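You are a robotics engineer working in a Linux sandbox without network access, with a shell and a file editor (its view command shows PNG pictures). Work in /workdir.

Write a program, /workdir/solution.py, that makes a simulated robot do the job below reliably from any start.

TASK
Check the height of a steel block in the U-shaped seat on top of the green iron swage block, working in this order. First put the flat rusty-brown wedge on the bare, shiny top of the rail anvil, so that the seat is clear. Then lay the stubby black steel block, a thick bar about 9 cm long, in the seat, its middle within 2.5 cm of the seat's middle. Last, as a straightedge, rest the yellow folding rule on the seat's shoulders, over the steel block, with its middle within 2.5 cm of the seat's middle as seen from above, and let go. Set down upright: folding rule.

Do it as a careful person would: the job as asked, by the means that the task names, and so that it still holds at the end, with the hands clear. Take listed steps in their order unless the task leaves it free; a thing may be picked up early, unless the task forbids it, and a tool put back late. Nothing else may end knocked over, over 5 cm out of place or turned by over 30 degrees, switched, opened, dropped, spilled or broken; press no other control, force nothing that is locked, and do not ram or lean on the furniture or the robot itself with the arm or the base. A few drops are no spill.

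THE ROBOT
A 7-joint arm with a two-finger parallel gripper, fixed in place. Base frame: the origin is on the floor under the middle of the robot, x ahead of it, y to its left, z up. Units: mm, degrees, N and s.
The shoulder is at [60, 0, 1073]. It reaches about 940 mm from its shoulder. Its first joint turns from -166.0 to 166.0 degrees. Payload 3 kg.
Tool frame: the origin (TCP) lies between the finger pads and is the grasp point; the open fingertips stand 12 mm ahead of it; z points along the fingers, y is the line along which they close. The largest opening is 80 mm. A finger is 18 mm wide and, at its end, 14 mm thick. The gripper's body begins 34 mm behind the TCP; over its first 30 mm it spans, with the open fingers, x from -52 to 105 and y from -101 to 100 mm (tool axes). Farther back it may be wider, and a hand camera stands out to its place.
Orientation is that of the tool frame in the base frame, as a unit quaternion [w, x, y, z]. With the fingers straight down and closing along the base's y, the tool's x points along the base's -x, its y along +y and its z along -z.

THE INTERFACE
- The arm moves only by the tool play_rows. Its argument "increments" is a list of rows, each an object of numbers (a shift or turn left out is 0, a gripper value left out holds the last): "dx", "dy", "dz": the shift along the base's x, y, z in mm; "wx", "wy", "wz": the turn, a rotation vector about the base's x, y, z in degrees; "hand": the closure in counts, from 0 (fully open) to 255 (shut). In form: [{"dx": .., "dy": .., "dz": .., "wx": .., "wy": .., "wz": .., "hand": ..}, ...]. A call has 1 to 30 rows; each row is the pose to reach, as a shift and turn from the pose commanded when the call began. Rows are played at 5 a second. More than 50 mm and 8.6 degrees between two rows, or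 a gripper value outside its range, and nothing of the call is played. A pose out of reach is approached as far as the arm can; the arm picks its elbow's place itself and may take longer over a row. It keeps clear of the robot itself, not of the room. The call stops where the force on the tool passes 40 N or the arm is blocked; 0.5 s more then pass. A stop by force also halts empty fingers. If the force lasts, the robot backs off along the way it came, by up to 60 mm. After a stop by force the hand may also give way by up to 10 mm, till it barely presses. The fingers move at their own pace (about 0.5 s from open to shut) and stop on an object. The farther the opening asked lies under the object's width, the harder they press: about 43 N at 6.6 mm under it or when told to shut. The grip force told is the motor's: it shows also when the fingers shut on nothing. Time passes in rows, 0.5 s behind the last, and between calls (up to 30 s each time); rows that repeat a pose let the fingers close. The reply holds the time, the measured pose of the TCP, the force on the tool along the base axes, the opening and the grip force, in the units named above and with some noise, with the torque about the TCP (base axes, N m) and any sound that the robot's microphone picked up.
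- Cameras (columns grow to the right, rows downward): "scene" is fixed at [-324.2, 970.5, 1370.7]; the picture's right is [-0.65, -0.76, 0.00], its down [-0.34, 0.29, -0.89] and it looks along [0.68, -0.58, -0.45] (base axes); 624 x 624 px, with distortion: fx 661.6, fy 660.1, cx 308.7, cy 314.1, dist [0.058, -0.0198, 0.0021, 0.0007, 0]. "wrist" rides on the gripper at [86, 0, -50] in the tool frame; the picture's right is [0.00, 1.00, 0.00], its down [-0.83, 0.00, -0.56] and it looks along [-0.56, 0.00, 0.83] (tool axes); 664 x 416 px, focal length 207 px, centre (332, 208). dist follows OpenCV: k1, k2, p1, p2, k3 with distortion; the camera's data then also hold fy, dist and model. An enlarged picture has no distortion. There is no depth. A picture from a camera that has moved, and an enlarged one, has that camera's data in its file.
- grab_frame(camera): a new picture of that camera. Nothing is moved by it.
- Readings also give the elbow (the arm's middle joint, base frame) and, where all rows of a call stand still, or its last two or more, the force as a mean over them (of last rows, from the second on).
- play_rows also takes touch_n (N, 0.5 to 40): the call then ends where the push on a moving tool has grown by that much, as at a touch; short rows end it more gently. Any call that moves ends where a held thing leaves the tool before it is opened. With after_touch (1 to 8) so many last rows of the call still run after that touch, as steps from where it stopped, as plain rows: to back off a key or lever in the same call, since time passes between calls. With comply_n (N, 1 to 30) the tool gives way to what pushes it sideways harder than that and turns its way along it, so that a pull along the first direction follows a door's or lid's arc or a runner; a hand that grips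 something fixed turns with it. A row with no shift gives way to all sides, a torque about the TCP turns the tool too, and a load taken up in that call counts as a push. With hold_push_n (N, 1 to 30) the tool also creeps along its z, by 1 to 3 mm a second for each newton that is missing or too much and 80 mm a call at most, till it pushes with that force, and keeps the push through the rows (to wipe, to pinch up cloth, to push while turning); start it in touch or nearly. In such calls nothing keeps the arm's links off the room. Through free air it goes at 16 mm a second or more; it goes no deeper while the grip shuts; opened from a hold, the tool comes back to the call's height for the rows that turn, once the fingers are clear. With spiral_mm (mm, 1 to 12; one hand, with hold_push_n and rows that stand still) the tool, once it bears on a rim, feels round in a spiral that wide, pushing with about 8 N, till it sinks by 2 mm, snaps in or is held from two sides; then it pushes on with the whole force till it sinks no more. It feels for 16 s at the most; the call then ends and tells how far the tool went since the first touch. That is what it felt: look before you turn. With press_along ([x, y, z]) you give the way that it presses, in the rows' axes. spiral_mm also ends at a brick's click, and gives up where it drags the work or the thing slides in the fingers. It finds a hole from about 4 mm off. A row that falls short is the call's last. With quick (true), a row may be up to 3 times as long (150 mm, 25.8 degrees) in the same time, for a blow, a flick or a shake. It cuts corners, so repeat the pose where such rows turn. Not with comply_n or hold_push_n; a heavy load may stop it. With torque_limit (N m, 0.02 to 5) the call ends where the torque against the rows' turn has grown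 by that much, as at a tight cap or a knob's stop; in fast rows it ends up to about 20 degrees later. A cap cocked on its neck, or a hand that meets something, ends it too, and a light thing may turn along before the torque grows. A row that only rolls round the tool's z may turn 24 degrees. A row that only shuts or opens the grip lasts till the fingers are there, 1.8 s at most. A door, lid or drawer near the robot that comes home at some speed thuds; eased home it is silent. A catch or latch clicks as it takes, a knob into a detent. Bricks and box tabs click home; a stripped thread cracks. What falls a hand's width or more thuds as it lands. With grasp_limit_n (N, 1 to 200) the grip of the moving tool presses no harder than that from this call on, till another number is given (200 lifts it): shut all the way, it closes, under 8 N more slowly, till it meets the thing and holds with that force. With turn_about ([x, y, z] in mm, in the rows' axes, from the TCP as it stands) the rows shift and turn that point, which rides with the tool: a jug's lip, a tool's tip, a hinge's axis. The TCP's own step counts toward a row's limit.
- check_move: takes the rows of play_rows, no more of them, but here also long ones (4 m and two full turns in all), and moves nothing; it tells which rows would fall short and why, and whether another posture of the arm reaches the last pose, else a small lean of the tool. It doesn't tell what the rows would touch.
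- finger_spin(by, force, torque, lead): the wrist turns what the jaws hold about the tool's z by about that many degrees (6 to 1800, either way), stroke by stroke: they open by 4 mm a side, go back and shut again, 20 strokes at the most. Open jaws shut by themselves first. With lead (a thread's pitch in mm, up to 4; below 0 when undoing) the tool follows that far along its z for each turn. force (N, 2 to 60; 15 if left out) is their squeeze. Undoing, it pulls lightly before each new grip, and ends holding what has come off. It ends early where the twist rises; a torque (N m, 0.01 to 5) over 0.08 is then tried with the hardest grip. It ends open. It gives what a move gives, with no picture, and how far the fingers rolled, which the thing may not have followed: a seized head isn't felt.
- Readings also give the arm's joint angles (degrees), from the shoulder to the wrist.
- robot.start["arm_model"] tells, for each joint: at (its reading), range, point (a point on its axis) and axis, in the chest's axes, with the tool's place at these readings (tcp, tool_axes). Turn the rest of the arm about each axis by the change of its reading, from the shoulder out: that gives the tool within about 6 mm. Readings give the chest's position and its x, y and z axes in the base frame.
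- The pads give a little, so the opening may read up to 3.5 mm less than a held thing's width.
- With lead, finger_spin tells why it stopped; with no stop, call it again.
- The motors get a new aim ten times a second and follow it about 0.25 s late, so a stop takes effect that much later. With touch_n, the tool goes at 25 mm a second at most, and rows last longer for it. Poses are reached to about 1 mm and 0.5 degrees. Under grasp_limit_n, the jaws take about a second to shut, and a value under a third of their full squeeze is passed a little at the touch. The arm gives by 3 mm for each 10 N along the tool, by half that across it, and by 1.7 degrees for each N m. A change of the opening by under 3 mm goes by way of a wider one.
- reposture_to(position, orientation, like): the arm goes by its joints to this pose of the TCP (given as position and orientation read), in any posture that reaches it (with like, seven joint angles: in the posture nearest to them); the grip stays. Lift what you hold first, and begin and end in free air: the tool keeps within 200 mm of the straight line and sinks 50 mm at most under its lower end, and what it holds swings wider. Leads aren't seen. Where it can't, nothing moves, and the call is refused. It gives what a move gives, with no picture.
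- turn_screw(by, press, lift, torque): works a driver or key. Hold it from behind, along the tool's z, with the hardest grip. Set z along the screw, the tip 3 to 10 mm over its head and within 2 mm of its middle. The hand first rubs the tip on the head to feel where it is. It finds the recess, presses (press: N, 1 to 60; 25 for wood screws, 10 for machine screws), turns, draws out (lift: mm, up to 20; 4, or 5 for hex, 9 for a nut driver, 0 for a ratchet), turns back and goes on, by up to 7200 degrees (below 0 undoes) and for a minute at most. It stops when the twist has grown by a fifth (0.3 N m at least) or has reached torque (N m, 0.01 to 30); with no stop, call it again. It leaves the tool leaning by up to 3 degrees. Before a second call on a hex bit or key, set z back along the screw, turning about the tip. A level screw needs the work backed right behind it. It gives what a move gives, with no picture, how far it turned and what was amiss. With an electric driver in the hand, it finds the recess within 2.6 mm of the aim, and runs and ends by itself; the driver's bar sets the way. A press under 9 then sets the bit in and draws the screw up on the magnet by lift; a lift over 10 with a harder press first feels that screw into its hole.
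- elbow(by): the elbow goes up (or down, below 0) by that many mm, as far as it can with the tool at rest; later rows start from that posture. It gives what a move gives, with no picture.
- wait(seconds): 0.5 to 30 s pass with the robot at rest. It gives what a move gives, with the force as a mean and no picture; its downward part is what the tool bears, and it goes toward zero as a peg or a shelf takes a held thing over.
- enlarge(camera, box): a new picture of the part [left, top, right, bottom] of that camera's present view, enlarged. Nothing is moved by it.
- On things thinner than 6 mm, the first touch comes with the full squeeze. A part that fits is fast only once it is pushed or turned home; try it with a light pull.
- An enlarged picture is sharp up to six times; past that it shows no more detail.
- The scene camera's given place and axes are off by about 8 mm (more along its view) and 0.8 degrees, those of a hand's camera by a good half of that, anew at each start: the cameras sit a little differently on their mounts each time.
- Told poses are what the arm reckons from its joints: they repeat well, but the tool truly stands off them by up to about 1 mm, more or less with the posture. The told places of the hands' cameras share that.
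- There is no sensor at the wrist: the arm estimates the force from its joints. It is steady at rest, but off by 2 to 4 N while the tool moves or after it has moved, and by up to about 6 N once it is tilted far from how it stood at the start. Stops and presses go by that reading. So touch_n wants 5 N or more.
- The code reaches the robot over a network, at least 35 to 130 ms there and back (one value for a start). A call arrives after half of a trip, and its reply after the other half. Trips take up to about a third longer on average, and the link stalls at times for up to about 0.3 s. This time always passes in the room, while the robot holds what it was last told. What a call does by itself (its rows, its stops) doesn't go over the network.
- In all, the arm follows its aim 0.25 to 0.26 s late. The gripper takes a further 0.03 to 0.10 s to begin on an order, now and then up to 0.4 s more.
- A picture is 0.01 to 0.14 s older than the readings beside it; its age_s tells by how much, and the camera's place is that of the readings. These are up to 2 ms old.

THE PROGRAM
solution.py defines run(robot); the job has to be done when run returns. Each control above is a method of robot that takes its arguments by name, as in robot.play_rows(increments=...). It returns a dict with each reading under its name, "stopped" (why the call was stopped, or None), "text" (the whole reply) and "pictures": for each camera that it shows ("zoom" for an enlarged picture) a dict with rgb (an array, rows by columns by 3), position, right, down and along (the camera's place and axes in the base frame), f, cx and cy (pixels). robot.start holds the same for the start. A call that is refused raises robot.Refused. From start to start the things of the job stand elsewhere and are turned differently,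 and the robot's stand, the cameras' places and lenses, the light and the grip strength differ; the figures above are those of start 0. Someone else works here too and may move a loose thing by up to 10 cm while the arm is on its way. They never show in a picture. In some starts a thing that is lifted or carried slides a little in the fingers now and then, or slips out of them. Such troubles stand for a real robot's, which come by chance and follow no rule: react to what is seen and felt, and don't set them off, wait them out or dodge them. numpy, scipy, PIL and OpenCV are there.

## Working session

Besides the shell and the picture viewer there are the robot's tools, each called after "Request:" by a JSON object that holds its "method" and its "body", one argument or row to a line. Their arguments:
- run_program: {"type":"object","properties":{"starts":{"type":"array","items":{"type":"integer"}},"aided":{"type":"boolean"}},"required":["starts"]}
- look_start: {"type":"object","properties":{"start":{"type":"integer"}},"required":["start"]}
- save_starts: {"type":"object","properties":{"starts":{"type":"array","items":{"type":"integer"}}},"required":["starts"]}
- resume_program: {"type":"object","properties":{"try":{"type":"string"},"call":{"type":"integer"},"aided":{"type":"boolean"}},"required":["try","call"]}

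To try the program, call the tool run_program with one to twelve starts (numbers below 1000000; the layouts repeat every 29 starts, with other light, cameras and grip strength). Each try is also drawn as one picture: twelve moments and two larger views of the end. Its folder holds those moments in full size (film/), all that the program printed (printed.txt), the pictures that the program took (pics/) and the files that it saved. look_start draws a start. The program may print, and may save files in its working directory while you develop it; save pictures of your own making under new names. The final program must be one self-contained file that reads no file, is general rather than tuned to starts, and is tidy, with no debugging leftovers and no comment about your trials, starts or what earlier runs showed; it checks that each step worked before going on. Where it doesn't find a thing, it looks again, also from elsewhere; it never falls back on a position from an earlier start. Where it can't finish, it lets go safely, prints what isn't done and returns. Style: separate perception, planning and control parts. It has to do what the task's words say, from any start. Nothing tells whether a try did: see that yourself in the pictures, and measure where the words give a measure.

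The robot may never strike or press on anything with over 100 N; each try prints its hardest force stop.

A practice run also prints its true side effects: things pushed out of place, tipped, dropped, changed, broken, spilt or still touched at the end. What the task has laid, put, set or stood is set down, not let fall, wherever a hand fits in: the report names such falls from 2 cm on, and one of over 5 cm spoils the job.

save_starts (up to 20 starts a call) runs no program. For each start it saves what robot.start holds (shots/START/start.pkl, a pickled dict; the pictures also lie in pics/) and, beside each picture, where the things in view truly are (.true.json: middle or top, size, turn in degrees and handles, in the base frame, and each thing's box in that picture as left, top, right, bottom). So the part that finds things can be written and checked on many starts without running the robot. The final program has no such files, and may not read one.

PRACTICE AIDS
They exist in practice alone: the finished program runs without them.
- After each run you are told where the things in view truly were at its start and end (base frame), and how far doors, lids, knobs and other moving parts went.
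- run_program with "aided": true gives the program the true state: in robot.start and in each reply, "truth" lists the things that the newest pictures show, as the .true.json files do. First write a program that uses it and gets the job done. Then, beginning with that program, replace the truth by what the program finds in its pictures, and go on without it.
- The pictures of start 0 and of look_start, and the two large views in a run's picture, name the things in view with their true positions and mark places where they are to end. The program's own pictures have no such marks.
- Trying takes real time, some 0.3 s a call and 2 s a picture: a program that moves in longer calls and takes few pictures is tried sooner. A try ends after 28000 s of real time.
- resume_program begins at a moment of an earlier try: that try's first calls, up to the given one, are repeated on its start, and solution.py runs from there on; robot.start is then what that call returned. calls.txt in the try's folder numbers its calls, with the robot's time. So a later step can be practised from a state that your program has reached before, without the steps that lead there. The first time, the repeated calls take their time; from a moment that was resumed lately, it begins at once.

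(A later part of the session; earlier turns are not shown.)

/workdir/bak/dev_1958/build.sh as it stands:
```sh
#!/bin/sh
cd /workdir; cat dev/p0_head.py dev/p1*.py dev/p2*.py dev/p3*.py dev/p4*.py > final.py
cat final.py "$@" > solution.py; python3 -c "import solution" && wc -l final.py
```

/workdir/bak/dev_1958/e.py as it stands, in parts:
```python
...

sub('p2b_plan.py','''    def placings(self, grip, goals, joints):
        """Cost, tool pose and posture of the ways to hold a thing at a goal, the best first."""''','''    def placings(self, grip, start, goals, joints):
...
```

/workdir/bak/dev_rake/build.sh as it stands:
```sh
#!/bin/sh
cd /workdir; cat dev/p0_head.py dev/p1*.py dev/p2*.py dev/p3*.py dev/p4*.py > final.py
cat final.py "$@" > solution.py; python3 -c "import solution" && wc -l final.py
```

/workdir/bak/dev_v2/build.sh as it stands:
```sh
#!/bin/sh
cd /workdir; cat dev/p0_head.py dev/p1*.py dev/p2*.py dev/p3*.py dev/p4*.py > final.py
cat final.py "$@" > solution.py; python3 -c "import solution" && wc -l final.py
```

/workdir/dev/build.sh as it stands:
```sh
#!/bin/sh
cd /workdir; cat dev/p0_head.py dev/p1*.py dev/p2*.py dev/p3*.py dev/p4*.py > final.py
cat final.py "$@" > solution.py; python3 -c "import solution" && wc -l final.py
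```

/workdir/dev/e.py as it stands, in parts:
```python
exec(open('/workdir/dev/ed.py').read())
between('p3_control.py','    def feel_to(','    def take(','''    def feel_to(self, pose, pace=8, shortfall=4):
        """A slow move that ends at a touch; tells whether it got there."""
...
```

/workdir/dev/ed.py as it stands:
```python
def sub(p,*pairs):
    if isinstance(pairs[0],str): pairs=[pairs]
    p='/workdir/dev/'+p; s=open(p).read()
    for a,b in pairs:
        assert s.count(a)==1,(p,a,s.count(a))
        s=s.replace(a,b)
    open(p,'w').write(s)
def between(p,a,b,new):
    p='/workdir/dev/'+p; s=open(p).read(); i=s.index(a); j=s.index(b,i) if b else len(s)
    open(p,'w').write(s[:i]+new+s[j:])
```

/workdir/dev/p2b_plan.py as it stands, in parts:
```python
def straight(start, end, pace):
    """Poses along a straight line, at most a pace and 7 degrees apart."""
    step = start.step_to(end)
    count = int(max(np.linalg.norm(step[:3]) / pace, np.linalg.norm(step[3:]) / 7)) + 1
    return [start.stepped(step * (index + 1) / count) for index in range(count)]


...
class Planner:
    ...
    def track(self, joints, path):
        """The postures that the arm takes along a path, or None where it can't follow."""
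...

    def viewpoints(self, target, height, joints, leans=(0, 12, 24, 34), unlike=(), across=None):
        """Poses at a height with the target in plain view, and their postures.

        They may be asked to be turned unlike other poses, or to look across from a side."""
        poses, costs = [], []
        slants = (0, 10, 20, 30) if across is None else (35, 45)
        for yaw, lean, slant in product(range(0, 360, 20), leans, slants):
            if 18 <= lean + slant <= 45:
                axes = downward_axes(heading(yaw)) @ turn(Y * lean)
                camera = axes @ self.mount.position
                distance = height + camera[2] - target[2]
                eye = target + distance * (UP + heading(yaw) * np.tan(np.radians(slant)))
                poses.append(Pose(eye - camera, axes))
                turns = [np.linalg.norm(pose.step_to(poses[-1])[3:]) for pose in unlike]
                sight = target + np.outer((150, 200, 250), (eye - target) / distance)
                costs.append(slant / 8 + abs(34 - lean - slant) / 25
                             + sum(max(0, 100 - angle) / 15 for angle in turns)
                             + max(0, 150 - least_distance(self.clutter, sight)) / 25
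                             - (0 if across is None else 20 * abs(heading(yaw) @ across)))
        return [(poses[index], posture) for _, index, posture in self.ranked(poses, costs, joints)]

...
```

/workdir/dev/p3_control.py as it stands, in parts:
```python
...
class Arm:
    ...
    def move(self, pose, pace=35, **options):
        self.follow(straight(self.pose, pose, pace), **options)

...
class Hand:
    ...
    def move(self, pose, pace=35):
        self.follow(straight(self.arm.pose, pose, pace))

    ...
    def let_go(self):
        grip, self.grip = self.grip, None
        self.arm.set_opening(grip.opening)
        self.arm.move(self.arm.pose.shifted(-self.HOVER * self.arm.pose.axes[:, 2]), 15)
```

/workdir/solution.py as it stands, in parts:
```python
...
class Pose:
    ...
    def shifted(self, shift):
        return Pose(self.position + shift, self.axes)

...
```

Request:
{"method": "resume_program", "body": {
  "try": "029_start1029",
  "call": 74
}}

```text
start 1029: the program ran to its end; ended at 108 s after 0 calls; force stops 0; side effects: none; picture: runs/034_start1029/film.png
truly, at the start (base frame, mm): rusty wedge middle [585.0, 195.0, 1019.0], turned 90.0 degrees; anvil face top [736.0, 354.0, 845.0], turned 47.0 degrees; stubby steel bar middle [770.0, 46.0, 718.0], turned 90.0 degrees; swage groove top [585.0, 194.0, 985.0], turned 47.0 degrees; folding rule middle [770.0, -300.0, 722.0], turned 90.0 degrees; swage block middle [570.0, 179.0, 931.0], turned 47.0 degrees
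truly, at the end (base frame, mm): rusty wedge middle [733.0, 353.0, 849.0], turned 47.0 degrees; anvil face top [736.0, 354.0, 845.0], turned 47.0 degrees; stubby steel bar middle [770.0, 46.0, 718.0], turned 90.0 degrees; folding rule middle [770.0, -300.0, 722.0], turned 90.0 degrees; swage block middle [570.0, 179.0, 931.0], turned 47.0 degrees; chain link middle [711.0, 182.0, 724.0], turned to 0.0 degrees (shut 0.0, open 80.0); chain link middle [688.0, 163.0, 724.0], turned to -3.7 degrees (shut 0.0, open 80.0); chain link middle [667.0, 144.0, 724.0], turned to -0.8 degrees (shut 0.0, open 80.0); chain link middle [645.0, 124.0, 724.0], turned to 2.0 degrees (shut 0.0, open 80.0); round hot punch middle [953.0, 210.0, 713.0], turned 91.0 degrees; chain link middle [623.0, 106.0, 725.0], turned to -5.0 degrees (shut 0.0, open 80.0); wide-jaw tong half middle [1013.0, 290.0, 718.0], turned 90.0 degrees; chain link middle [597.0, 87.0, 728.0], turned to 2.5 degrees (shut 0.0, open 80.0); chain link middle [572.0, 65.0, 733.0], turned to 1.7 degrees (shut 0.0, open 80.0); flat steel blank middle [928.0, 670.0, 709.0], turned -89.0 degrees
truly, parts that move: chain link turns from 0 (shut) to 80 (open) degrees: 0 at the start, 0 to 0 on the way, 0 at the end; chain link turns from 0 (shut) to 80 (open) degrees: -3.7 at the start, -3.7 to -3.7 on the way, -3.7 at the end; chain link turns from 0 (shut) to 80 (open) degrees: -0.8 at the start, -0.8 to -0.8 on the way, -0.8 at the end; chain link turns from 0 (shut) to 80 (open) degrees: 2 at the start, 2 to 2 on the way, 2 at the end; chain link turns from 0 (shut) to 80 (open) degrees: -5 at the start, -5 to -5 on the way, -5 at the end; chain link turns from 0 (shut) to 80 (open) degrees: 2.5 at the start, 2.5 to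 2.5 on the way, 2.5 at the end; chain link turns from 0 (shut) to 80 (open) degrees: 1.7 at the start, 1.7 to 1.7 on the way, 1.7 at the end
time_s: 107.7
position: [736.4, 357.6, 961.0]
orientation: [-0.077, -0.398, 0.914, -0.033]
force: [0.7, -0.8, -0.2]
moment: [0.15, 0.01, 0.06]
grip_width: 32.0
grip_force: 0.0
joint angles: [28.4, 69.2, 1.3, 22.6, -4.2, 97.4, -18.3]
elbow: [345.0, 156.1, 1107.9]
out of reach, approached as far as the arm can: row 1 (row 1: the arm is stretched; short by 24.0 mm and 0.0 degrees)
joints allow a turn about the tool's z of: [140.0, -190.0]
chest position: [0.0, -0.1, 1073.1]
chest axes: [[1.0, 0.0, -0.0001], [0.0, 1.0, 0.0], [0.0001, 0.0, 1.0]]
```

Request:
{"method": "resume_program", "body": {
  "try": "029_start1029",
  "call": 75
}}

```text
start 1029: the program ran to its end; ended at 111 s after 0 calls; force stops 0; side effects: none; picture: runs/035_start1029/film.png
truly, at the start (base frame, mm): rusty wedge middle [585.0, 195.0, 1019.0], turned 90.0 degrees; anvil face top [736.0, 354.0, 845.0], turned 47.0 degrees; stubby steel bar middle [770.0, 46.0, 718.0], turned 90.0 degrees; swage groove top [585.0, 194.0, 985.0], turned 47.0 degrees; folding rule middle [770.0, -300.0, 722.0], turned 90.0 degrees; swage block middle [570.0, 179.0, 931.0], turned 47.0 degrees
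truly, at the end (base frame, mm): rusty wedge middle [733.0, 353.0, 849.0], turned 47.0 degrees; anvil face top [736.0, 354.0, 845.0], turned 47.0 degrees; stubby steel bar middle [770.0, 46.0, 718.0], turned 90.0 degrees; swage groove top [585.0, 194.0, 985.0], turned 47.0 degrees; folding rule middle [770.0, -300.0, 722.0], turned 90.0 degrees; swage block middle [570.0, 179.0, 931.0], turned 47.0 degrees
truly, parts that move: chain link turns from 0 (shut) to 80 (open) degrees: 0 at the start, 0 to 0 on the way, 0 at the end; chain link turns from 0 (shut) to 80 (open) degrees: -3.7 at the start, -3.7 to -3.7 on the way, -3.7 at the end; chain link turns from 0 (shut) to 80 (open) degrees: -0.8 at the start, -0.8 to -0.8 on the way, -0.8 at the end; chain link turns from 0 (shut) to 80 (open) degrees: 2 at the start, 2 to 2 on the way, 2 at the end; chain link turns from 0 (shut) to 80 (open) degrees: -5 at the start, -5 to -5 on the way, -5 at the end
time_s: 110.5
position: [669.6, 322.5, 1159.5]
orientation: [-0.078, -0.398, 0.913, -0.033]
force: [1.4, -0.6, 0.0]
mean force: [0.14, -0.25, 0.39]
moment: [0.07, 0.2, -0.01]
grip_width: 32.0
grip_force: 0.1
joint angles: [30.7, 37.4, -3.4, 49.6, -1.1, 102.4, -19.4]
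elbow: [283.9, 127.0, 1274.2]
joints allow a turn about the tool's z of: [140.0, -200.0]
chest position: [-0.1, -0.1, 1073.1]
chest axes: [[1.0, 0.0, 0.0], [0.0, 1.0, 0.0], [0.0, 0.0, 1.0]]
```

```bash
cd /workdir && dev/build.sh && cmp solution.py bak/solution_v3.py && echo restored
```

```text
1625 final.py
restored
```

```bash
cd /workdir && python3 - <<'E'
exec(open('dev/ed.py').read())
sub('p2b_plan.py','''    def viewpoints(self, target''','''    def retreat(self, pose, joints, length):
        """A pose back along the fingers: by a length, or by less if that would stretch the arm."""
        for share in (1, 0.75, 0.5):
            back = pose.shifted(-share * length * pose.axes[:, 2])
            if self.track(joints, straight(pose, back, 20)) is not None:
                break
        return back

    def viewpoints(self, target''')
sub('p3_control.py','''        self.arm.move(self.arm.pose.shifted(-self.HOVER * self.arm.pose.axes[:, 2]), 15)
''','''        self.arm.move(self.planner.retreat(self.arm.pose, self.arm.joints, self.HOVER), 15)
''')
E
dev/build.sh && awk 'length>100' solution.py | wc -l && diff solution.py bak/solution_v3.py; sed -n 1,420p solution.py
```

```text
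1633 final.py
0
834,841d833
<     def retreat(self, pose, joints, length):
<         """A pose back along the fingers: by a length, or by less if that would stretch the arm."""
<         for share in (1, 0.75, 0.5):
<             back = pose.shifted(-share * length * pose.axes[:, 2])
<             if self.track(joints, straight(pose, back, 20)) is not None:
<                 break
<         return back
< 
1414c1406
<         self.arm.move(self.planner.retreat(self.arm.pose, self.arm.joints, self.HOVER), 15)
---
>         self.arm.move(self.arm.pose.shifted(-self.HOVER * self.arm.pose.axes[:, 2]), 15)
"""Check the height of a steel bar in the seat of a swage block.

The wedge goes from the seat onto the rail anvil, the bar into the seat and the folding rule
upright across the seat's shoulders. Units are mm, degrees and N, in the robot's base frame.
"""
from contextlib import suppress
from dataclasses import dataclass, field, replace
from functools import cache
from itertools import combinations, product

import cv2
import numpy as np
from scipy import ndimage
from scipy.optimize import least_squares, minimize
from scipy.spatial import ConvexHull, cKDTree
from scipy.spatial.transform import Rotation


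class Trouble(Exception):
    """Something keeps the job from being done."""


class Mishap(Exception):
    """A step went wrong and can be tried again."""


class Slip(Mishap):
    """The held thing has left the fingers at some place."""

    def __init__(self, place):
        super().__init__("it slipped out of the fingers")
        self.place = place


# ------------------------------------------------------------------------------------------
# Geometry
# ------------------------------------------------------------------------------------------

X, Y, UP = np.eye(3)


def unit(vector):
    return vector / np.linalg.norm(vector, axis=-1, keepdims=True)


def heading(degrees):
    return np.array([np.cos(np.radians(degrees)), np.sin(np.radians(degrees)), 0.0])


def bearing(vector):
    return np.degrees(np.arctan2(vector[..., 1], vector[..., 0]))


def turn(rotation_vector):
    return Rotation.from_rotvec(rotation_vector, degrees=True).as_matrix()


def level_axes(along):
    """Axes with x along the level part of a direction and z up."""
    x = unit(along * [1, 1, 0])
    return np.column_stack([x, np.cross(UP, x), UP])


def downward_axes(along):
    """Tool axes with x along the level part of a direction and the fingers straight down."""
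    return level_axes(along) * [1, -1, -1]


@dataclass
class Pose:
    position: np.ndarray
    axes: np.ndarray

    def __matmul__(self, other):
        return Pose(self.to_outer(other.position), self.axes @ other.axes)

    def inverse(self):
        return Pose(-self.position @ self.axes, self.axes.T)

    def to_outer(self, points):
        return self.position + np.asarray(points, float) @ self.axes.T

    def to_inner(self, points):
        return (points - self.position) @ self.axes

    def shifted(self, shift):
        return Pose(self.position + shift, self.axes)

    def at_height(self, height):
        return self.shifted(UP * (height - self.position[2]))

    def step_to(self, other):
        """The shift and the rotation vector that lead to another pose."""
        rotation = Rotation.from_matrix(other.axes @ self.axes.T).as_rotvec(degrees=True)
        return np.r_[other.position - self.position, rotation]

    def stepped(self, step):
        return Pose(self.position + step[:3], turn(step[3:]) @ self.axes)


@dataclass
class Box:
    pose: Pose
    size: np.ndarray

    def distance(self, points):
        outside = np.abs(self.pose.to_inner(points)) - np.asarray(self.size) / 2
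        return np.linalg.norm(np.maximum(outside, 0), axis=-1) + np.minimum(outside.max(-1), 0)


@dataclass
class Prism:
    """A solid with a SECTION in its x-z plane and a WIDTH along its y."""
    pose: Pose
    MARGIN = 300

    @classmethod
    @cache
    def section_distances(cls):
        inside = cv2.fillPoly(np.zeros((2 * cls.MARGIN,) * 2, np.uint8),
                              [cls.SECTION[:, ::-1] + cls.MARGIN], 1)
        return ndimage.distance_transform_edt(1 - inside) - ndimage.distance_transform_edt(inside)

    def gaps(self, points):
        """How far points lie outside the section, and how far off the middle plane."""
        x, y, z = np.moveaxis(self.pose.to_inner(points), -1, 0)
        return ndimage.map_coordinates(self.section_distances(), np.array([x, z]) + self.MARGIN,
                                       order=1, mode="nearest") + 0.5, np.abs(y)

    def distance(self, points):
        outside, aside = self.gaps(points)
        aside = aside - self.WIDTH / 2
        return (np.hypot(np.maximum(outside, 0), np.maximum(aside, 0))
                + np.minimum(np.maximum(outside, aside), 0))


# ------------------------------------------------------------------------------------------
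# Perception
# ------------------------------------------------------------------------------------------

@dataclass
class View:
    """A picture without distortion; the eye's axes are its right, its down and its depth."""
    image: np.ndarray
    eye: Pose
    focal: float
    centre: np.ndarray

    @classmethod
    def of(cls, picture):
        axes = np.column_stack([picture["right"], picture["down"], picture["along"]])
        eye = Pose(np.array(picture["position"], float), Rotation.from_matrix(axes).as_matrix())
        return cls(picture["rgb"].astype(np.float32), eye, picture["f"],
                   np.array([picture["cx"], picture["cy"]]) - 0.5)

    def corrected(self, mount_error):
        return replace(self, eye=self.eye @ mount_error)

    def balanced(self, cast):
        return replace(self, image=self.image / cast)

    def project(self, points):
        local = self.eye.to_inner(points)
        return self.centre + self.focal * local[..., :2] / np.maximum(local[..., 2:], 1e-3)

    def sample(self, pixels, image=None):
        """The image at rows and columns of pixels, NaN outside."""
        image = self.image if image is None else image
        return cv2.remap(image, np.clip(pixels, -9, 9999).astype(np.float32), None,
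                         cv2.INTER_LINEAR, borderValue=(np.nan,) * 3)

    def top_view(self, grid, height, image=None):
        """The image as it lies on a level plane, over the cells of a grid."""
        lens = np.array([[self.focal, 0, self.centre[0]], [0, self.focal, self.centre[1]],
                         [0, 0, 1]])
        corner = grid.points(0, 0, height) - self.eye.position
        plane = np.column_stack([grid.cell * grid.pose.axes[:, :2], corner])
        return cv2.warpPerspective(
            self.image if image is None else image, lens @ self.eye.axes.T @ plane,
            grid.counts, flags=cv2.INTER_LINEAR | cv2.WARP_INVERSE_MAP,
            borderValue=(np.nan,) * 3)

    def softened(self, point, cell):
        """The image without the detail that is finer than a cell at that point."""
        pixels = cell * self.focal / self.eye.to_inner(point)[2]
        return cv2.GaussianBlur(self.image, (0, 0), max(0.5, 0.45 * pixels))


class Grid:
    """Square cells on a level rectangle round a pose."""

    def __init__(self, pose, size, cell):
        self.pose, self.cell = pose, cell
        self.counts = tuple(int(side / cell) | 1 for side in size)

    def points(self, columns, rows, heights):
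        columns, rows, heights = np.broadcast_arrays(columns, rows, heights)
        offsets = (np.stack([columns, rows], -1) - np.array(self.counts) // 2) * self.cell
        level = self.pose.position[:2] + offsets @ self.pose.axes[:2, :2].T
        return np.concatenate([level, heights[..., None]], -1)


def mount_error(views, target):
    """How the hand camera truly stands to its told place: its rays to a feature must meet."""
    grid = Grid(Pose(target, np.eye(3)), (360, 360), 0.4)
    detector = cv2.SIFT_create(1500, contrastThreshold=0.015)
    features = []
    for view in views:
        plan = view.top_view(grid, target[2], np.sqrt(255 * view.image.mean(2)))
        inside = cv2.erode(np.isfinite(plan).astype(np.uint8), np.ones((15, 15)))
        spots, codes = detector.detectAndCompute(np.nan_to_num(plan).astype(np.uint8), inside)
        if len(spots) > 1:
            points = grid.points(*np.array([spot.pt for spot in spots]).T, target[2])
            features.append((view.eye, unit(view.eye.to_inner(points)), codes))
    pairs = []
    for (eye, rays, codes), (other_eye, other_rays, other_codes) in combinations(features, 2):
        matches = [(best.queryIdx, best.trainIdx)
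                   for best, second in cv2.BFMatcher().knnMatch(codes, other_codes, k=2)
                   if best.distance < 0.7 * second.distance]
        if matches:
            first, second = np.array(matches).T
            pairs.append((eye, rays[first], other_eye, other_rays[second]))

    def misses(step):
        error = Pose(step[:3], turn(step[3:]))
        gaps = [step / [15, 15, 15, 1.5, 1.5, 1.5]]
        for eye, rays, other_eye, other_rays in pairs:
            eye, other_eye = eye @ error, other_eye @ error
            normals = unit(np.cross(rays @ eye.axes.T, other_rays @ other_eye.axes.T))
            gaps.append(normals @ (eye.position - other_eye.position))
        return np.concatenate(gaps)

    step = np.zeros(6)
    for tolerance in (5, 1.5, 0.5):
        step = least_squares(misses, step, loss="cauchy", f_scale=tolerance).x
    if np.sum(np.abs(misses(step)) < 1) < 100:
        return None
    return Pose(step[:3], turn(step[3:]))


def surface_points(views, target, size, cell, heights):
    """Points of the upward surfaces round a target: at their height the views look alike."""
    grid = Grid(Pose(target, np.eye(3)), (size, size), cell)
    patterns = []
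    for view in views:
        grey = np.sqrt(view.softened(target, cell).mean(2))
        reach = 2.5 * cell * view.focal / view.eye.to_inner(target)[2]
        detail = grey - cv2.GaussianBlur(grey, (0, 0), reach)
        patterns.append(detail / np.sqrt(cv2.GaussianBlur(detail ** 2, (0, 0), reach) + 0.002))
    likeness = np.empty((len(heights), *grid.counts), np.float32)
    for layer, height in zip(likeness, heights):
        plans = np.array([view.top_view(grid, height, pattern)
                          for view, pattern in zip(views, patterns)])
        seen = np.isfinite(plans).sum(0)
        plans = np.nan_to_num(plans)
        energy = (plans ** 2).sum(0)
        shared = (plans.sum(0) ** 2 - energy) * (seen > 2) / np.float32(len(views) - 1)
        layer[:] = (cv2.GaussianBlur(shared, (0, 0), 2.5)
                    / (cv2.GaussianBlur(energy, (0, 0), 2.5) + 0.1))
    best = likeness.argmax(0)
    level = ndimage.median_filter(best, 7)
    steady = ndimage.uniform_filter((np.abs(best - level) <= 2).astype(float), 7) > 0.75
    rows, columns = np.nonzero((likeness.max(0) > 0.5) & steady & (np.abs(best - level) <= 1))
    return grid.points(columns, rows, heights[best[rows, columns]])


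def colour_cast(views):
    """The tint that light and camera give to the mostly grey room."""
    colours = np.concatenate([view.image.reshape(-1, 3) for view in views]) + 10
    return np.median(colours / colours.mean(1, keepdims=True), axis=0)


def hues(colours):
    """Red against green and green against blue, whatever the brightness."""
    red, green, blue = np.moveaxis(np.log(colours + 6), -1, 0)
    return red - green, green - blue


def ramp(values, zero, one):
    return np.clip((values - zero) / (one - zero), 0, 1)


def greenness(colours):
    red, yellow = hues(colours)
    return ramp(red, -0.14, -0.3) * ramp(yellow, 0, 0.08)


def rustiness(colours):
    red, yellow = hues(colours)
    return ramp(red, 0.1, 0.18) * ramp(yellow, 0.3, 0.18)


def blackness(colours):
    red, yellow = hues(colours)
    return ramp(red + yellow, 0.1, 0) * ramp(red, -0.2, -0.1) * ramp(colours.mean(-1), 220, 110)


def yellowness(colours):
    red, yellow = hues(colours)
    return ramp(yellow, 0.2, 0.4) * ramp(red, 0.25, 0.15)


def coloured_places(views, shade, shoulder, radius):
    """Places within reach that show a colour from several sides, the likeliest first."""
    steps = np.arange(-960, 961, 20.0)
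    offsets = np.stack(np.meshgrid(steps, steps, np.arange(-440, 101, 20.0)), -1)
    cells = shoulder + offsets
    logs, seen = np.zeros((2, *cells.shape[:3]))
    for view in views:
        sums = cv2.integral(shade(view.image).astype(np.float32))
        pixels, depth = view.project(cells), view.eye.to_inner(cells)[..., 2]
        size = np.array(view.image.shape[1::-1])
        half = view.focal * radius / np.maximum(depth, 100)[..., None]
        (left, top), (right, bottom) = (
            np.moveaxis(np.clip(pixels + side * half, 0, size).astype(int), -1, 0)
            for side in (-1, 1))
        total = sums[bottom, right] - sums[top, right] - sums[bottom, left] + sums[top, left]
        share = np.abs(total) / np.maximum(1, (right - left) * (bottom - top))
        inside = (depth > 100) & (pixels > 0).all(-1) & (pixels < size).all(-1)
        logs += inside * np.log(np.sqrt(share) + 0.03)
        seen += inside
    votes = np.exp(logs / np.maximum(seen, 1)) * np.sqrt(seen) * (seen >= 2)
    distance = np.linalg.norm(offsets[..., :2], axis=-1)
    peaks = (votes == ndimage.maximum_filter(votes, 13)) & (votes > 0.15)
    peaks &= (distance > 250) & (distance < 940)
    peaks[..., [0, -1]] = False
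    return list(cells[peaks][np.argsort(-votes[peaks])])


class Block(Prism):
    """The swage block. Its pose is the seat's lowest middle, x toward the rail's bare end."""

    SECTION = np.array([
        (-155, -140), (-155, -109), (-112, -107), (-92, -100), (-80, -82), (-62, -35), (-48, 18),
        (-42, 26), (-35, 29), (-29, 26), (-22, 13), (-13, 3), (-2, -1), (10, 3), (18, 11),
        (22, 26), (29, 31), (38, 28), (44, 18), (48, -95), (56, -101), (113, -104), (113, -140)])
    WIDTH = 53
    SHOULDERS, FEET, SOLE = 30, -105, -140
    BOLT_HOLES = np.array([(-118, 3, -108), (77, 3, -103)])

    def support(self, points, tolerance):
        """For each point, how well it lies on the block's upper side."""
        outside, aside = self.gaps(points)
        return np.exp(-0.5 * (outside / tolerance) ** 2 - (aside / (26 + tolerance)) ** 4)


class Rail(Prism):
    """The rail anvil. Its pose is the middle of its top, y along it."""

    SECTION = np.array([(-70, -131), (-70, -125), (-34, -107), (-34, -6), (-22, -1),
                        (22, -1), (34, -6), (34, -107), (70, -125), (70, -131)])
    WIDTH = 496


def find_block(views, place):
    """The block near a place, or None."""
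    points = surface_points(views, place, 440, 1.5, place[2] + np.arange(-140, 230, 1.5))
    if len(points) < 1000:
        return None
    points = points[::3]
    crowd = cKDTree(points).query_ball_point(points, 25, return_length=True)
    if crowd.max() < 120:
        return None
    crest = points[crowd >= 120, 2].max()
    top = np.median(points[(crowd >= 120) & (points[:, 2] > crest - 50)], axis=0)

    def block_at(values):
        return Block(Pose(values[:3], level_axes(heading(values[3]))))

    def misfit(values, tolerance):
        return -block_at(values).support(points, tolerance).sum()

    guesses = [np.r_[top[:2], top[2] - 26, yaw] for yaw in range(0, 360, 8)]
    fits = []
    for values in sorted(guesses, key=lambda values: misfit(values, 8))[:8]:
        for tolerance in (5, 2):
            simplex = values + np.vstack([np.zeros(4), np.eye(4) * tolerance])
            values = minimize(misfit, values, (tolerance,), "Nelder-Mead",
                              options={"initial_simplex": simplex, "xatol": 0.1, "fatol": 0.5}).x
        fits.append(values)
    block = block_at(min(fits, key=lambda values: misfit(values, 2)))
    along = block.pose.to_inner(points)[block.support(points, 2) > 0.4, 0]
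    parts = np.histogram(along, [-155, -60, -10, 45, 113])[0]
    if parts[1:3].min() < 20 or parts[[0, 3]].sum() < 80:
        return None
    return block


def dark_spot(views, point, diameter):
    """The middle of a dark disc within 12 mm of a point and at its height, or None."""
    grid = Grid(Pose(point, np.eye(3)), (24 + 2 * diameter,) * 2, 0.5)
    radii = np.hypot(*(np.indices((int(4 * diameter) | 1,) * 2) - 2 * diameter)) * grid.cell
    disc, ring = radii < diameter / 2 - 0.5, np.abs(radii - diameter / 2 - 2) < 1.5
    kernel = (ring / ring.sum() - disc / disc.sum()).astype(np.float32)
    contrasts = [cv2.matchTemplate(np.nan_to_num(view.top_view(grid, point[2]).mean(2)) ** 0.5,
                                   kernel, cv2.TM_CCORR) for view in views]
    contrast = np.sort(contrasts, axis=0)[-2:].mean(0)
    row, column = np.unravel_index(contrast.argmax(), contrast.shape)
    if contrast.max() < 3:
        return None
    return grid.points(column + len(kernel) // 2, row + len(kernel) // 2, point[2])


def aligned_on_holes(block, views):
    """The block, set exactly by the bolt holes in its feet, or None if they don't show."""
    holes = [dark_spot(views, hole, 12) for hole in block.pose.to_outer(Block.BOLT_HOLES)]
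    if any(hole is None for hole in holes):
        return None
    span = np.linalg.norm(holes[1] - holes[0]) - np.linalg.norm(np.diff(Block.BOLT_HOLES, axis=0))
    axes = level_axes(holes[1] - holes[0])
    position = np.mean(holes, axis=0) - axes @ Block.BOLT_HOLES.mean(0)
    return Block(Pose(position, axes)) if abs(span) < 4 else None


def bare_rail_middle(views, block):
    """The middle of the rail's top beyond the block's foot, or None if there is no room."""
    expected = block.pose.to_outer([215, 0, Block.SOLE])
    points = surface_points(views, expected, 280, 1.5, expected[2] + np.arange(-30, 30, 1.0))
    x, y, z = block.pose.to_inner(points).T
    on_top = (x > 118) & (np.abs(y) < 25) & (np.abs(z - Block.SOLE) < 6)
```

Request:
{"method": "run_program", "body": {
  "starts": [1116,1145,1102,1105,1108,1111,1114,1119,1122,1125,1128,1130]
}}

```text
start 1116: the program ran to its end; ended at 408 s after 243 calls; force stops 0; side effects: none; picture: runs/036_start1116/film.png
truly, at the start (base frame, mm): rusty wedge middle [585.0, 195.0, 1019.0], turned 90.0 degrees; anvil face top [736.0, 354.0, 845.0], turned 47.0 degrees; stubby steel bar middle [770.0, 46.0, 718.0], turned 90.0 degrees; swage groove top [585.0, 194.0, 985.0], turned 47.0 degrees; folding rule middle [770.0, -300.0, 722.0], turned 90.0 degrees; swage block middle [570.0, 179.0, 931.0], turned 47.0 degrees; chain link middle [485.0, 43.0, 752.0], turned to 2.0 degrees (shut 0.0, open 80.0)
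truly, at the end (base frame, mm): rusty wedge middle [732.0, 354.0, 849.0], turned 45.0 degrees; anvil face top [736.0, 354.0, 845.0], turned 47.0 degrees; stubby steel bar middle [592.0, 188.0, 997.0], turned 137.0 degrees; swage groove top [585.0, 194.0, 985.0], turned 47.0 degrees; folding rule middle [582.0, 191.0, 1032.0], turned 47.0 degrees; swage block middle [570.0, 179.0, 930.0], turned 47.0 degrees
truly, parts that move: chain link turns from 0 (shut) to 80 (open) degrees: 2 at the start, 2 to 2 on the way, 2 at the end; chain link turns from 0 (shut) to 80 (open) degrees: 2 at the start, 2 to 2 on the way, 2 at the end; chain link turns from 0 (shut) to 80 (open) degrees: -6.9 at the start, -6.9 to -6.9 on the way, -6.9 at the end; chain link turns from 0 (shut) to 80 (open) degrees: 5.3 at the start, 5.3 to 5.3 on the way, 5.3 at the end; chain link turns from 0 (shut) to 80 (open) degrees: -1 at the start, -1 to -1 on the way, -1 at the end; chain link turns from 0 (shut) to 80 (open) degrees: 0 at the start, 0 to 0 on the way, 0 at the end; chain link turns from 0 (shut) to 80 (open) degrees: -3.7 at the start, -3.7 to -3.7 on the way, -3.7 at the end; chain link turns from 0 (shut) to 80 (open) degrees: 2 at the start, 2 to 2 on the way, 2 at the end
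The folding rule: it slipped out of the fingers.
Done.

start 1145: the program ran to its end; ended at 409 s after 243 calls; force stops 0; side effects: none; picture: runs/036_start1145/film.png
truly, at the start (base frame, mm): rusty wedge middle [585.0, 195.0, 1019.0], turned 90.0 degrees; anvil face top [736.0, 354.0, 845.0], turned 47.0 degrees; stubby steel bar middle [770.0, 46.0, 718.0], turned 90.0 degrees; swage groove top [584.0, 195.0, 985.0], turned 47.0 degrees; folding rule middle [770.0, -300.0, 722.0], turned 90.0 degrees; swage block middle [570.0, 179.0, 931.0], turned 47.0 degrees
truly, at the end (base frame, mm): rusty wedge middle [733.0, 353.0, 849.0], turned 47.0 degrees; anvil face top [736.0, 354.0, 845.0], turned 47.0 degrees; stubby steel bar middle [594.0, 186.0, 997.0], turned 137.0 degrees; swage groove top [584.0, 195.0, 985.0], turned 47.0 degrees; folding rule middle [582.0, 190.0, 1032.0], turned 47.0 degrees; swage block middle [570.0, 179.0, 930.0], turned 47.0 degrees
truly, parts that move: chain link turns from 0 (shut) to 80 (open) degrees: 2 at the start, 2 to 2 on the way, 2 at the end; chain link turns from 0 (shut) to 80 (open) degrees: -6.9 at the start, -6.9 to -6.9 on the way, -6.9 at the end; chain link turns from 0 (shut) to 80 (open) degrees: 5.3 at the start, 5.3 to 5.3 on the way, 5.3 at the end; chain link turns from 0 (shut) to 80 (open) degrees: 0 at the start, 0 to 0 on the way, 0 at the end; chain link turns from 0 (shut) to 80 (open) degrees: -3.7 at the start, -3.7 to -3.7 on the way, -3.7 at the end; chain link turns from 0 (shut) to 80 (open) degrees: -1 at the start, -1 to -1 on the way, -1 at the end; chain link turns from 0 (shut) to 80 (open) degrees: 2 at the start, 2 to 2 on the way, 2 at the end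; chain link turns from 0 (shut) to 80 (open) degrees: -5 at the start, -5 to -5 on the way, -5 at the end
The steel block: it no longer lies where it was seen.
The steel block: it slipped out of the fingers.
Done.

start 1102: the program ran to its end; ended at 296 s after 177 calls; force stops 0; side effects: none; picture: runs/036_start1102/film.png
truly, at the start (base frame, mm): rusty wedge middle [240.0, 516.0, 1019.0], turned 135.0 degrees; anvil face top [235.0, 735.0, 845.0], turned 92.0 degrees; stubby steel bar middle [477.0, 542.0, 718.0], turned 135.0 degrees; folding rule middle [721.0, 297.0, 722.0], turned 135.0 degrees; swage block middle [241.0, 494.0, 931.0], turned 92.0 degrees
truly, at the end (base frame, mm): rusty wedge middle [234.0, 734.0, 849.0], turned 94.0 degrees; anvil face top [235.0, 735.0, 845.0], turned 92.0 degrees; stubby steel bar middle [250.0, 516.0, 997.0], turned -178.0 degrees; swage groove top [241.0, 515.0, 985.0], turned 92.0 degrees; folding rule middle [240.0, 512.0, 1032.0], turned 92.0 degrees; swage block middle [241.0, 494.0, 930.0], turned 92.0 degrees
truly, parts that move: chain link turns from 0 (shut) to 80 (open) degrees: 2 at the start, 2 to 2 on the way, 2 at the end; chain link turns from 0 (shut) to 80 (open) degrees: 2 at the start, 2 to 2 on the way, 2 at the end; chain link turns from 0 (shut) to 80 (open) degrees: -1 at the start, -1 to -1 on the way, -1 at the end; chain link turns from 0 (shut) to 80 (open) degrees: 5.3 at the start, 5.3 to 5.3 on the way, 5.3 at the end; chain link turns from 0 (shut) to 80 (open) degrees: 2 at the start, 2 to 2 on the way, 2 at the end; chain link turns from 0 (shut) to 80 (open) degrees: -5 at the start, -5 to -5 on the way, -5 at the end; chain link turns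 from 0 (shut) to 80 (open) degrees: 2.5 at the start, 2.5 to 2.5 on the way, 2.5 at the end; chain link turns from 0 (shut) to 80 (open) degrees: -0.8 at the start, -0.8 to -0.8 on the way, -0.8 at the end
Done.

start 1105: the program ran to its end; ended at 280 s after 164 calls; force stops 0; side effects: none; picture: runs/036_start1105/film.png
truly, at the start (base frame, mm): rusty wedge middle [410.0, -346.0, 1019.0], turned 45.0 degrees; anvil face top [629.0, -341.0, 845.0], turned 2.0 degrees; stubby steel bar middle [436.0, -583.0, 718.0], turned 45.0 degrees; swage groove top [409.0, -347.0, 985.0], turned 2.0 degrees; folding rule middle [191.0, -827.0, 722.0], turned 45.0 degrees; swage block middle [388.0, -347.0, 931.0], turned 2.0 degrees
truly, at the end (base frame, mm): rusty wedge middle [627.0, -340.0, 849.0], turned 4.0 degrees; anvil face top [629.0, -341.0, 845.0], turned 2.0 degrees; stubby steel bar middle [410.0, -361.0, 997.0], turned 92.0 degrees; swage groove top [409.0, -347.0, 985.0], turned 2.0 degrees; folding rule middle [404.0, -347.0, 1032.0], turned 2.0 degrees; swage block middle [388.0, -347.0, 930.0], turned 2.0 degrees
truly, parts that move: chain link turns from 0 (shut) to 80 (open) degrees: 2 at the start, 2 to 2 on the way, 2 at the end; chain link turns from 0 (shut) to 80 (open) degrees: 2 at the start, 2 to 2 on the way, 2 at the end; chain link turns from 0 (shut) to 80 (open) degrees: -5 at the start, -5 to -5 on the way, -5 at the end; chain link turns from 0 (shut) to 80 (open) degrees: 2.5 at the start, 2.5 to 2.5 on the way, 2.5 at the end; chain link turns from 0 (shut) to 80 (open) degrees: -0.8 at the start, -0.8 to -0.8 on the way, -0.8 at the end; chain link turns from 0 (shut) to 80 (open) degrees: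 1.7 at the start, 1.7 to 1.7 on the way, 1.7 at the end; chain link turns from 0 (shut) to 80 (open) degrees: 2 at the start, 2 to 2 on the way, 2 at the end; chain link turns from 0 (shut) to 80 (open) degrees: -3.7 at the start, -3.7 to -3.7 on the way, -3.7 at the end
Done.

start 1108: the program ran to its end; ended at 489 s after 321 calls; force stops 0; side effects: none; picture: runs/036_start1108/film.png
truly, at the start (base frame, mm): rusty wedge middle [240.0, 516.0, 1019.0], turned 135.0 degrees; anvil face top [235.0, 735.0, 845.0], turned 92.0 degrees; stubby steel bar middle [477.0, 542.0, 718.0], turned 135.0 degrees; swage groove top [241.0, 515.0, 985.0], turned 92.0 degrees; folding rule middle [721.0, 297.0, 722.0], turned 135.0 degrees; swage block middle [241.0, 494.0, 931.0], turned 92.0 degrees
truly, at the end (base frame, mm): rusty wedge middle [232.0, 735.0, 849.0], turned 92.0 degrees; anvil face top [235.0, 735.0, 845.0], turned 92.0 degrees; stubby steel bar middle [248.0, 516.0, 997.0], turned -178.0 degrees; swage groove top [241.0, 515.0, 985.0], turned 92.0 degrees; folding rule middle [241.0, 511.0, 1032.0], turned 92.0 degrees; swage block middle [241.0, 494.0, 930.0], turned 92.0 degrees
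truly, parts that move: chain link turns from 0 (shut) to 80 (open) degrees: 2 at the start, 2 to 2 on the way, 2 at the end; chain link turns from 0 (shut) to 80 (open) degrees: -1 at the start, -1 to -1 on the way, -1 at the end; chain link turns from 0 (shut) to 80 (open) degrees: 5.3 at the start, 5.3 to 5.3 on the way, 5.3 at the end; chain link turns from 0 (shut) to 80 (open) degrees: -6.9 at the start, -6.9 to -6.9 on the way, -6.9 at the end; chain link turns from 0 (shut) to 80 (open) degrees: 1.7 at the start, 1.7 to 1.7 on the way, 1.7 at the end; chain link turns from 0 (shut) to 80 (open) degrees: 2.5 at the start, 2.5 to 2.5 on the way, 2.5 at the end; chain link turns from 0 (shut) to 80 (open) degrees: -5 at the start, -5 to -5 on the way, -5 at the end; chain link turns from 0 (shut) to 80 (open) degrees: 2 at the start, 2 to 2 on the way, 2 at the end
The folding rule: it slipped out of the fingers.
The folding rule: it slipped out of the fingers.
Done.

start 1111: the program ran to its end; ended at 466 s after 285 calls; force stops 0; side effects: none; picture: runs/036_start1111/film.png
truly, at the start (base frame, mm): rusty wedge middle [480.0, -205.0, 1019.0], turned 45.0 degrees; anvil face top [700.0, -200.0, 845.0], turned 2.0 degrees; stubby steel bar middle [506.0, -441.0, 718.0], turned 45.0 degrees; swage groove top [480.0, -205.0, 985.0], turned 2.0 degrees; folding rule middle [261.0, -686.0, 722.0], turned 45.0 degrees; swage block middle [459.0, -206.0, 931.0], turned 2.0 degrees
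truly, at the end (base frame, mm): rusty wedge middle [697.0, -197.0, 849.0], turned 2.0 degrees; anvil face top [700.0, -200.0, 845.0], turned 2.0 degrees; stubby steel bar middle [481.0, -216.0, 997.0], turned 93.0 degrees; swage groove top [480.0, -205.0, 985.0], turned 2.0 degrees; folding rule middle [467.0, -206.0, 1032.0], turned 2.0 degrees; swage block middle [459.0, -206.0, 930.0], turned 2.0 degrees
truly, parts that move: chain link turns from 0 (shut) to 80 (open) degrees: 2 at the start, 0 to 2 on the way, 0 at the end; chain link turns from 0 (shut) to 80 (open) degrees: 2 at the start, 2 to 2 on the way, 2 at the end; chain link turns from 0 (shut) to 80 (open) degrees: -6.9 at the start, -6.9 to -6.9 on the way, -6.9 at the end; chain link turns from 0 (shut) to 80 (open) degrees: 5.3 at the start, 5.3 to 5.3 on the way, 5.3 at the end; chain link turns from 0 (shut) to 80 (open) degrees: -1 at the start, -1 to -1 on the way, -1 at the end; chain link turns from 0 (shut) to 80 (open) degrees: 1.7 at the start, 1.7 to 1.7 on the way, 1.7 at the end; chain link turns from 0 (shut) to 80 (open) degrees: 2.5 at the start, 2.5 to 2.5 on the way, 2.5 at the end; chain link turns from 0 (shut) to 80 (open) degrees: -5 at the start, -5 to -5 on the way, -5 at the end
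The steel block: it slipped out of the fingers.
The steel block: it slipped out of the fingers.
Done.

start 1114: the program ran to its end; ended at 283 s after 164 calls; force stops 0; side effects: none; picture: runs/036_start1114/film.png
truly, at the start (base frame, mm): rusty wedge middle [485.0, 45.0, 1019.0], turned 90.0 degrees; anvil face top [636.0, 204.0, 845.0], turned 47.0 degrees; stubby steel bar middle [670.0, -104.0, 718.0], turned 90.0 degrees; swage groove top [485.0, 44.0, 985.0], turned 47.0 degrees; folding rule middle [670.0, -450.0, 722.0], turned 90.0 degrees; swage block middle [470.0, 29.0, 931.0], turned 47.0 degrees
truly, at the end (base frame, mm): rusty wedge middle [631.0, 203.0, 849.0], turned 47.0 degrees; anvil face top [636.0, 204.0, 845.0], turned 47.0 degrees; stubby steel bar middle [495.0, 35.0, 997.0], turned 137.0 degrees; folding rule middle [481.0, 41.0, 1032.0], turned 47.0 degrees; swage block middle [470.0, 29.0, 930.0], turned 47.0 degrees
truly, parts that move: chain link turns from 0 (shut) to 80 (open) degrees: 0 at the start, 0 to 2 on the way, 2 at the end; chain link turns from 0 (shut) to 80 (open) degrees: 2 at the start, 2 to 2 on the way, 2 at the end; chain link turns from 0 (shut) to 80 (open) degrees: -5 at the start, -5 to -5 on the way, -5 at the end; chain link turns from 0 (shut) to 80 (open) degrees: 2.5 at the start, 2.5 to 2.5 on the way, 2.5 at the end; chain link turns from 0 (shut) to 80 (open) degrees: -0.8 at the start, -0.8 to -0.8 on the way, -0.8 at the end; chain link turns from 0 (shut) to 80 (open) degrees: 1.7 at the start, 1.7 to 1.7 on the way, 1.7 at the end; chain link turns from 0 (shut) to 80 (open) degrees: 2 at the start, 2 to 2 on the way, 2 at the end; chain link turns from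 0 (shut) to 80 (open) degrees: -3.7 at the start, -3.7 to -3.7 on the way, -3.7 at the end
Done.

start 1119: the program ran to its end; ended at 960 s after 638 calls; force stops 0; side effects: none; picture: runs/036_start1119/film.png
truly, at the start (base frame, mm): rusty wedge middle [311.0, 445.0, 1019.0], turned 135.0 degrees; anvil face top [306.0, 665.0, 845.0], turned 92.0 degrees; stubby steel bar middle [547.0, 471.0, 718.0], turned 135.0 degrees; swage groove top [311.0, 445.0, 985.0], turned 92.0 degrees; folding rule middle [792.0, 226.0, 722.0], turned 135.0 degrees; swage block middle [312.0, 424.0, 931.0], turned 92.0 degrees
truly, at the end (base frame, mm): rusty wedge middle [303.0, 661.0, 849.0], turned 92.0 degrees; anvil face top [306.0, 665.0, 845.0], turned 92.0 degrees; stubby steel bar middle [325.0, 445.0, 997.0], turned -179.0 degrees; swage groove top [311.0, 445.0, 985.0], turned 92.0 degrees; folding rule middle [303.0, 447.0, 1032.0], turned 85.0 degrees; swage block middle [312.0, 424.0, 930.0], turned 92.0 degrees; chain link middle [409.0, 525.0, 724.0], turned to 0.0 degrees (shut 0.0, open 80.0)
truly, parts that move: chain link turns from 0 (shut) to 80 (open) degrees: 0 at the start, 0 to 0 on the way, 0 at the end; chain link turns from 0 (shut) to 80 (open) degrees: -3.7 at the start, -3.7 to -3.7 on the way, -3.7 at the end; chain link turns from 0 (shut) to 80 (open) degrees: 2 at the start, 2 to 2 on the way, 2 at the end; chain link turns from 0 (shut) to 80 (open) degrees: -6.9 at the start, -6.9 to -6.9 on the way, -6.9 at the end; chain link turns from 0 (shut) to 80 (open) degrees: 5.3 at the start, 5.3 to 5.3 on the way, 5.3 at the end; chain link turns from 0 (shut) to 80 (open) degrees: 2 at the start, 2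 to 2 on the way, 2 at the end; chain link turns from 0 (shut) to 80 (open) degrees: -5 at the start, -5 to -5 on the way, -5 at the end; chain link turns from 0 (shut) to 80 (open) degrees: 2.5 at the start, 2.5 to 2.5 on the way, 2.5 at the end
The steel block: it slipped out of the fingers.
The folding rule: it slipped out of the fingers.
The folding rule: the fingers didn't get hold of it.
The folding rule: it slipped out of the fingers.
The folding rule: it slipped out of the fingers.
The folding rule: it slipped out of the fingers.
The folding rule: it slipped out of the fingers.
Done.

start 1122: the program ran to its end; ended at 278 s after 164 calls; force stops 0; side effects: none; picture: runs/036_start1122/film.png
truly, at the start (base frame, mm): rusty wedge middle [410.0, -346.0, 1019.0], turned 45.0 degrees; anvil face top [629.0, -341.0, 845.0], turned 2.0 degrees; stubby steel bar middle [436.0, -583.0, 718.0], turned 45.0 degrees; swage groove top [409.0, -347.0, 985.0], turned 2.0 degrees; folding rule middle [191.0, -827.0, 722.0], turned 45.0 degrees; swage block middle [388.0, -347.0, 931.0], turned 2.0 degrees
truly, at the end (base frame, mm): rusty wedge middle [626.0, -341.0, 849.0], turned 2.0 degrees; anvil face top [629.0, -341.0, 845.0], turned 2.0 degrees; stubby steel bar middle [410.0, -360.0, 997.0], turned 92.0 degrees; swage groove top [409.0, -347.0, 985.0], turned 2.0 degrees; folding rule middle [405.0, -348.0, 1032.0], turned 1.0 degrees; swage block middle [388.0, -347.0, 930.0], turned 2.0 degrees
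truly, parts that move: chain link turns from 0 (shut) to 80 (open) degrees: 2 at the start, 2 to 2 on the way, 2 at the end; chain link turns from 0 (shut) to 80 (open) degrees: 2 at the start, 2 to 2 on the way, 2 at the end; chain link turns from 0 (shut) to 80 (open) degrees: -5 at the start, -5 to -5 on the way, -5 at the end; chain link turns from 0 (shut) to 80 (open) degrees: 2.5 at the start, 2.5 to 2.5 on the way, 2.5 at the end; chain link turns from 0 (shut) to 80 (open) degrees: -0.8 at the start, -0.8 to -0.8 on the way, -0.8 at the end; chain link turns from 0 (shut) to 80 (open) degrees: 1.7 at the start, 1.7 to 1.7 on the way, 1.7 at the end; chain link turns from 0 (shut) to 80 (open) degrees: -3.7 at the start, -3.7 to -3.7 on the way, -3.7 at the end; chain link turns from 0 (shut) to 80 (open) degrees: -1 at the start, -1 to -1 on the way, -1 at the end
Done.

start 1125: the program ran to its end; ended at 272 s after 164 calls; force stops 0; side effects: none; picture: runs/036_start1125/film.png
truly, at the start (base frame, mm): rusty wedge middle [480.0, -205.0, 1019.0], turned 45.0 degrees; anvil face top [700.0, -199.0, 845.0], turned 2.0 degrees; stubby steel bar middle [506.0, -441.0, 718.0], turned 45.0 degrees; swage groove top [480.0, -205.0, 985.0], turned 2.0 degrees; folding rule middle [262.0, -686.0, 722.0], turned 45.0 degrees; swage block middle [459.0, -206.0, 931.0], turned 2.0 degrees
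truly, at the end (base frame, mm): rusty wedge middle [697.0, -198.0, 849.0], turned 2.0 degrees; anvil face top [700.0, -199.0, 845.0], turned 2.0 degrees; stubby steel bar middle [481.0, -218.0, 997.0], turned 92.0 degrees; swage groove top [480.0, -205.0, 985.0], turned 2.0 degrees; folding rule middle [476.0, -205.0, 1032.0], turned 2.0 degrees; swage block middle [459.0, -206.0, 930.0], turned 2.0 degrees
truly, parts that move: chain link turns from 0 (shut) to 80 (open) degrees: 2 at the start, 0 to 2 on the way, 0 at the end; chain link turns from 0 (shut) to 80 (open) degrees: 2 at the start, 2 to 2 on the way, 2 at the end; chain link turns from 0 (shut) to 80 (open) degrees: -1 at the start, -1 to -1 on the way, -1 at the end; chain link turns from 0 (shut) to 80 (open) degrees: -6.9 at the start, -6.9 to -6.9 on the way, -6.9 at the end; chain link turns from 0 (shut) to 80 (open) degrees: 5.3 at the start, 5.3 to 5.3 on the way, 5.3 at the end; chain link turns from 0 (shut) to 80 (open) degrees: 0 at the start, 0 to 0 on the way, 0 at the end; chain link turns from 0 (shut) to 80 (open) degrees: -3.7 at the start, -3.7 to -3.7 on the way, -3.7 at the end; chain link turns from 0 (shut) to 80 (open) degrees: 2 at the start, 2 to 2 on the way, 2 at the end
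Done.

start 1128: the program ran to its end; ended at 424 s after 261 calls; force stops 0; side effects: none; picture: runs/036_start1128/film.png
truly, at the start (base frame, mm): rusty wedge middle [240.0, 516.0, 1019.0], turned 135.0 degrees; anvil face top [235.0, 735.0, 845.0], turned 92.0 degrees; stubby steel bar middle [477.0, 542.0, 718.0], turned 135.0 degrees; swage groove top [241.0, 515.0, 985.0], turned 92.0 degrees; folding rule middle [721.0, 297.0, 722.0], turned 135.0 degrees; swage block middle [241.0, 494.0, 931.0], turned 92.0 degrees
truly, at the end (base frame, mm): rusty wedge middle [232.0, 734.0, 849.0], turned 92.0 degrees; anvil face top [235.0, 735.0, 845.0], turned 92.0 degrees; stubby steel bar middle [251.0, 516.0, 997.0], turned -178.0 degrees; swage groove top [241.0, 515.0, 985.0], turned 92.0 degrees; folding rule middle [240.0, 511.0, 1032.0], turned 92.0 degrees; swage block middle [241.0, 494.0, 930.0], turned 92.0 degrees
truly, parts that move: chain link turns from 0 (shut) to 80 (open) degrees: 2 at the start, 2 to 2 on the way, 2 at the end; chain link turns from 0 (shut) to 80 (open) degrees: 2 at the start, 2 to 2 on the way, 2 at the end; chain link turns from 0 (shut) to 80 (open) degrees: -1 at the start, -1 to -1 on the way, -1 at the end; chain link turns from 0 (shut) to 80 (open) degrees: 5.3 at the start, 5.3 to 5.3 on the way, 5.3 at the end; chain link turns from 0 (shut) to 80 (open) degrees: 2 at the start, 2 to 2 on the way, 2 at the end; chain link turns from 0 (shut) to 80 (open) degrees: -5 at the start, -5 to -5 on the way, -5 at the end; chain link turns from 0 (shut) to 80 (open) degrees: -0.8 at the start, -0.8 to -0.8 on the way, -0.8 at the end; chain link turns from 0 (shut) to 80 (open) degrees: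 2.5 at the start, 2.5 to 2.5 on the way, 2.5 at the end
The steel block: it slipped out of the fingers.
The folding rule: it no longer lies where it was seen.
Done.

start 1130: the program ran to its end; ended at 348 s after 201 calls; force stops 0; side effects: none; picture: runs/036_start1130/film.png
truly, at the start (base frame, mm): rusty wedge middle [382.0, 445.0, 1019.0], turned 135.0 degrees; anvil face top [376.0, 665.0, 845.0], turned 92.0 degrees; stubby steel bar middle [618.0, 471.0, 718.0], turned 135.0 degrees; swage groove top [382.0, 445.0, 985.0], turned 92.0 degrees; folding rule middle [863.0, 226.0, 722.0], turned 135.0 degrees; swage block middle [383.0, 424.0, 931.0], turned 92.0 degrees
truly, at the end (base frame, mm): rusty wedge middle [373.0, 663.0, 849.0], turned 91.0 degrees; anvil face top [376.0, 665.0, 845.0], turned 92.0 degrees; stubby steel bar middle [394.0, 445.0, 997.0], turned -178.0 degrees; swage groove top [382.0, 445.0, 985.0], turned 92.0 degrees; folding rule middle [382.0, 439.0, 1032.0], turned 92.0 degrees; swage block middle [383.0, 424.0, 930.0], turned 92.0 degrees
truly, parts that move: chain link turns from 0 (shut) to 80 (open) degrees: 0 at the start, 0 to 0 on the way, 0 at the end; chain link turns from 0 (shut) to 80 (open) degrees: -3.7 at the start, -3.7 to -3.7 on the way, -3.7 at the end; chain link turns from 0 (shut) to 80 (open) degrees: -6.9 at the start, -6.9 to -6.9 on the way, -6.9 at the end; chain link turns from 0 (shut) to 80 (open) degrees: 5.3 at the start, 5.3 to 5.3 on the way, 5.3 at the end; chain link turns from 0 (shut) to 80 (open) degrees: -1 at the start, -1 to -1 on the way, -1 at the end; chain link turns from 0 (shut) to 80 (open) degrees: 2 at the start, 2 to 2 on the way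, 2 at the end; chain link turns from 0 (shut) to 80 (open) degrees: -5 at the start, -5 to -5 on the way, -5 at the end; chain link turns from 0 (shut) to 80 (open) degrees: 2.5 at the start, 2.5 to 2.5 on the way, 2.5 at the end
The steel block: the fingers didn't get hold of it.
Done.
```

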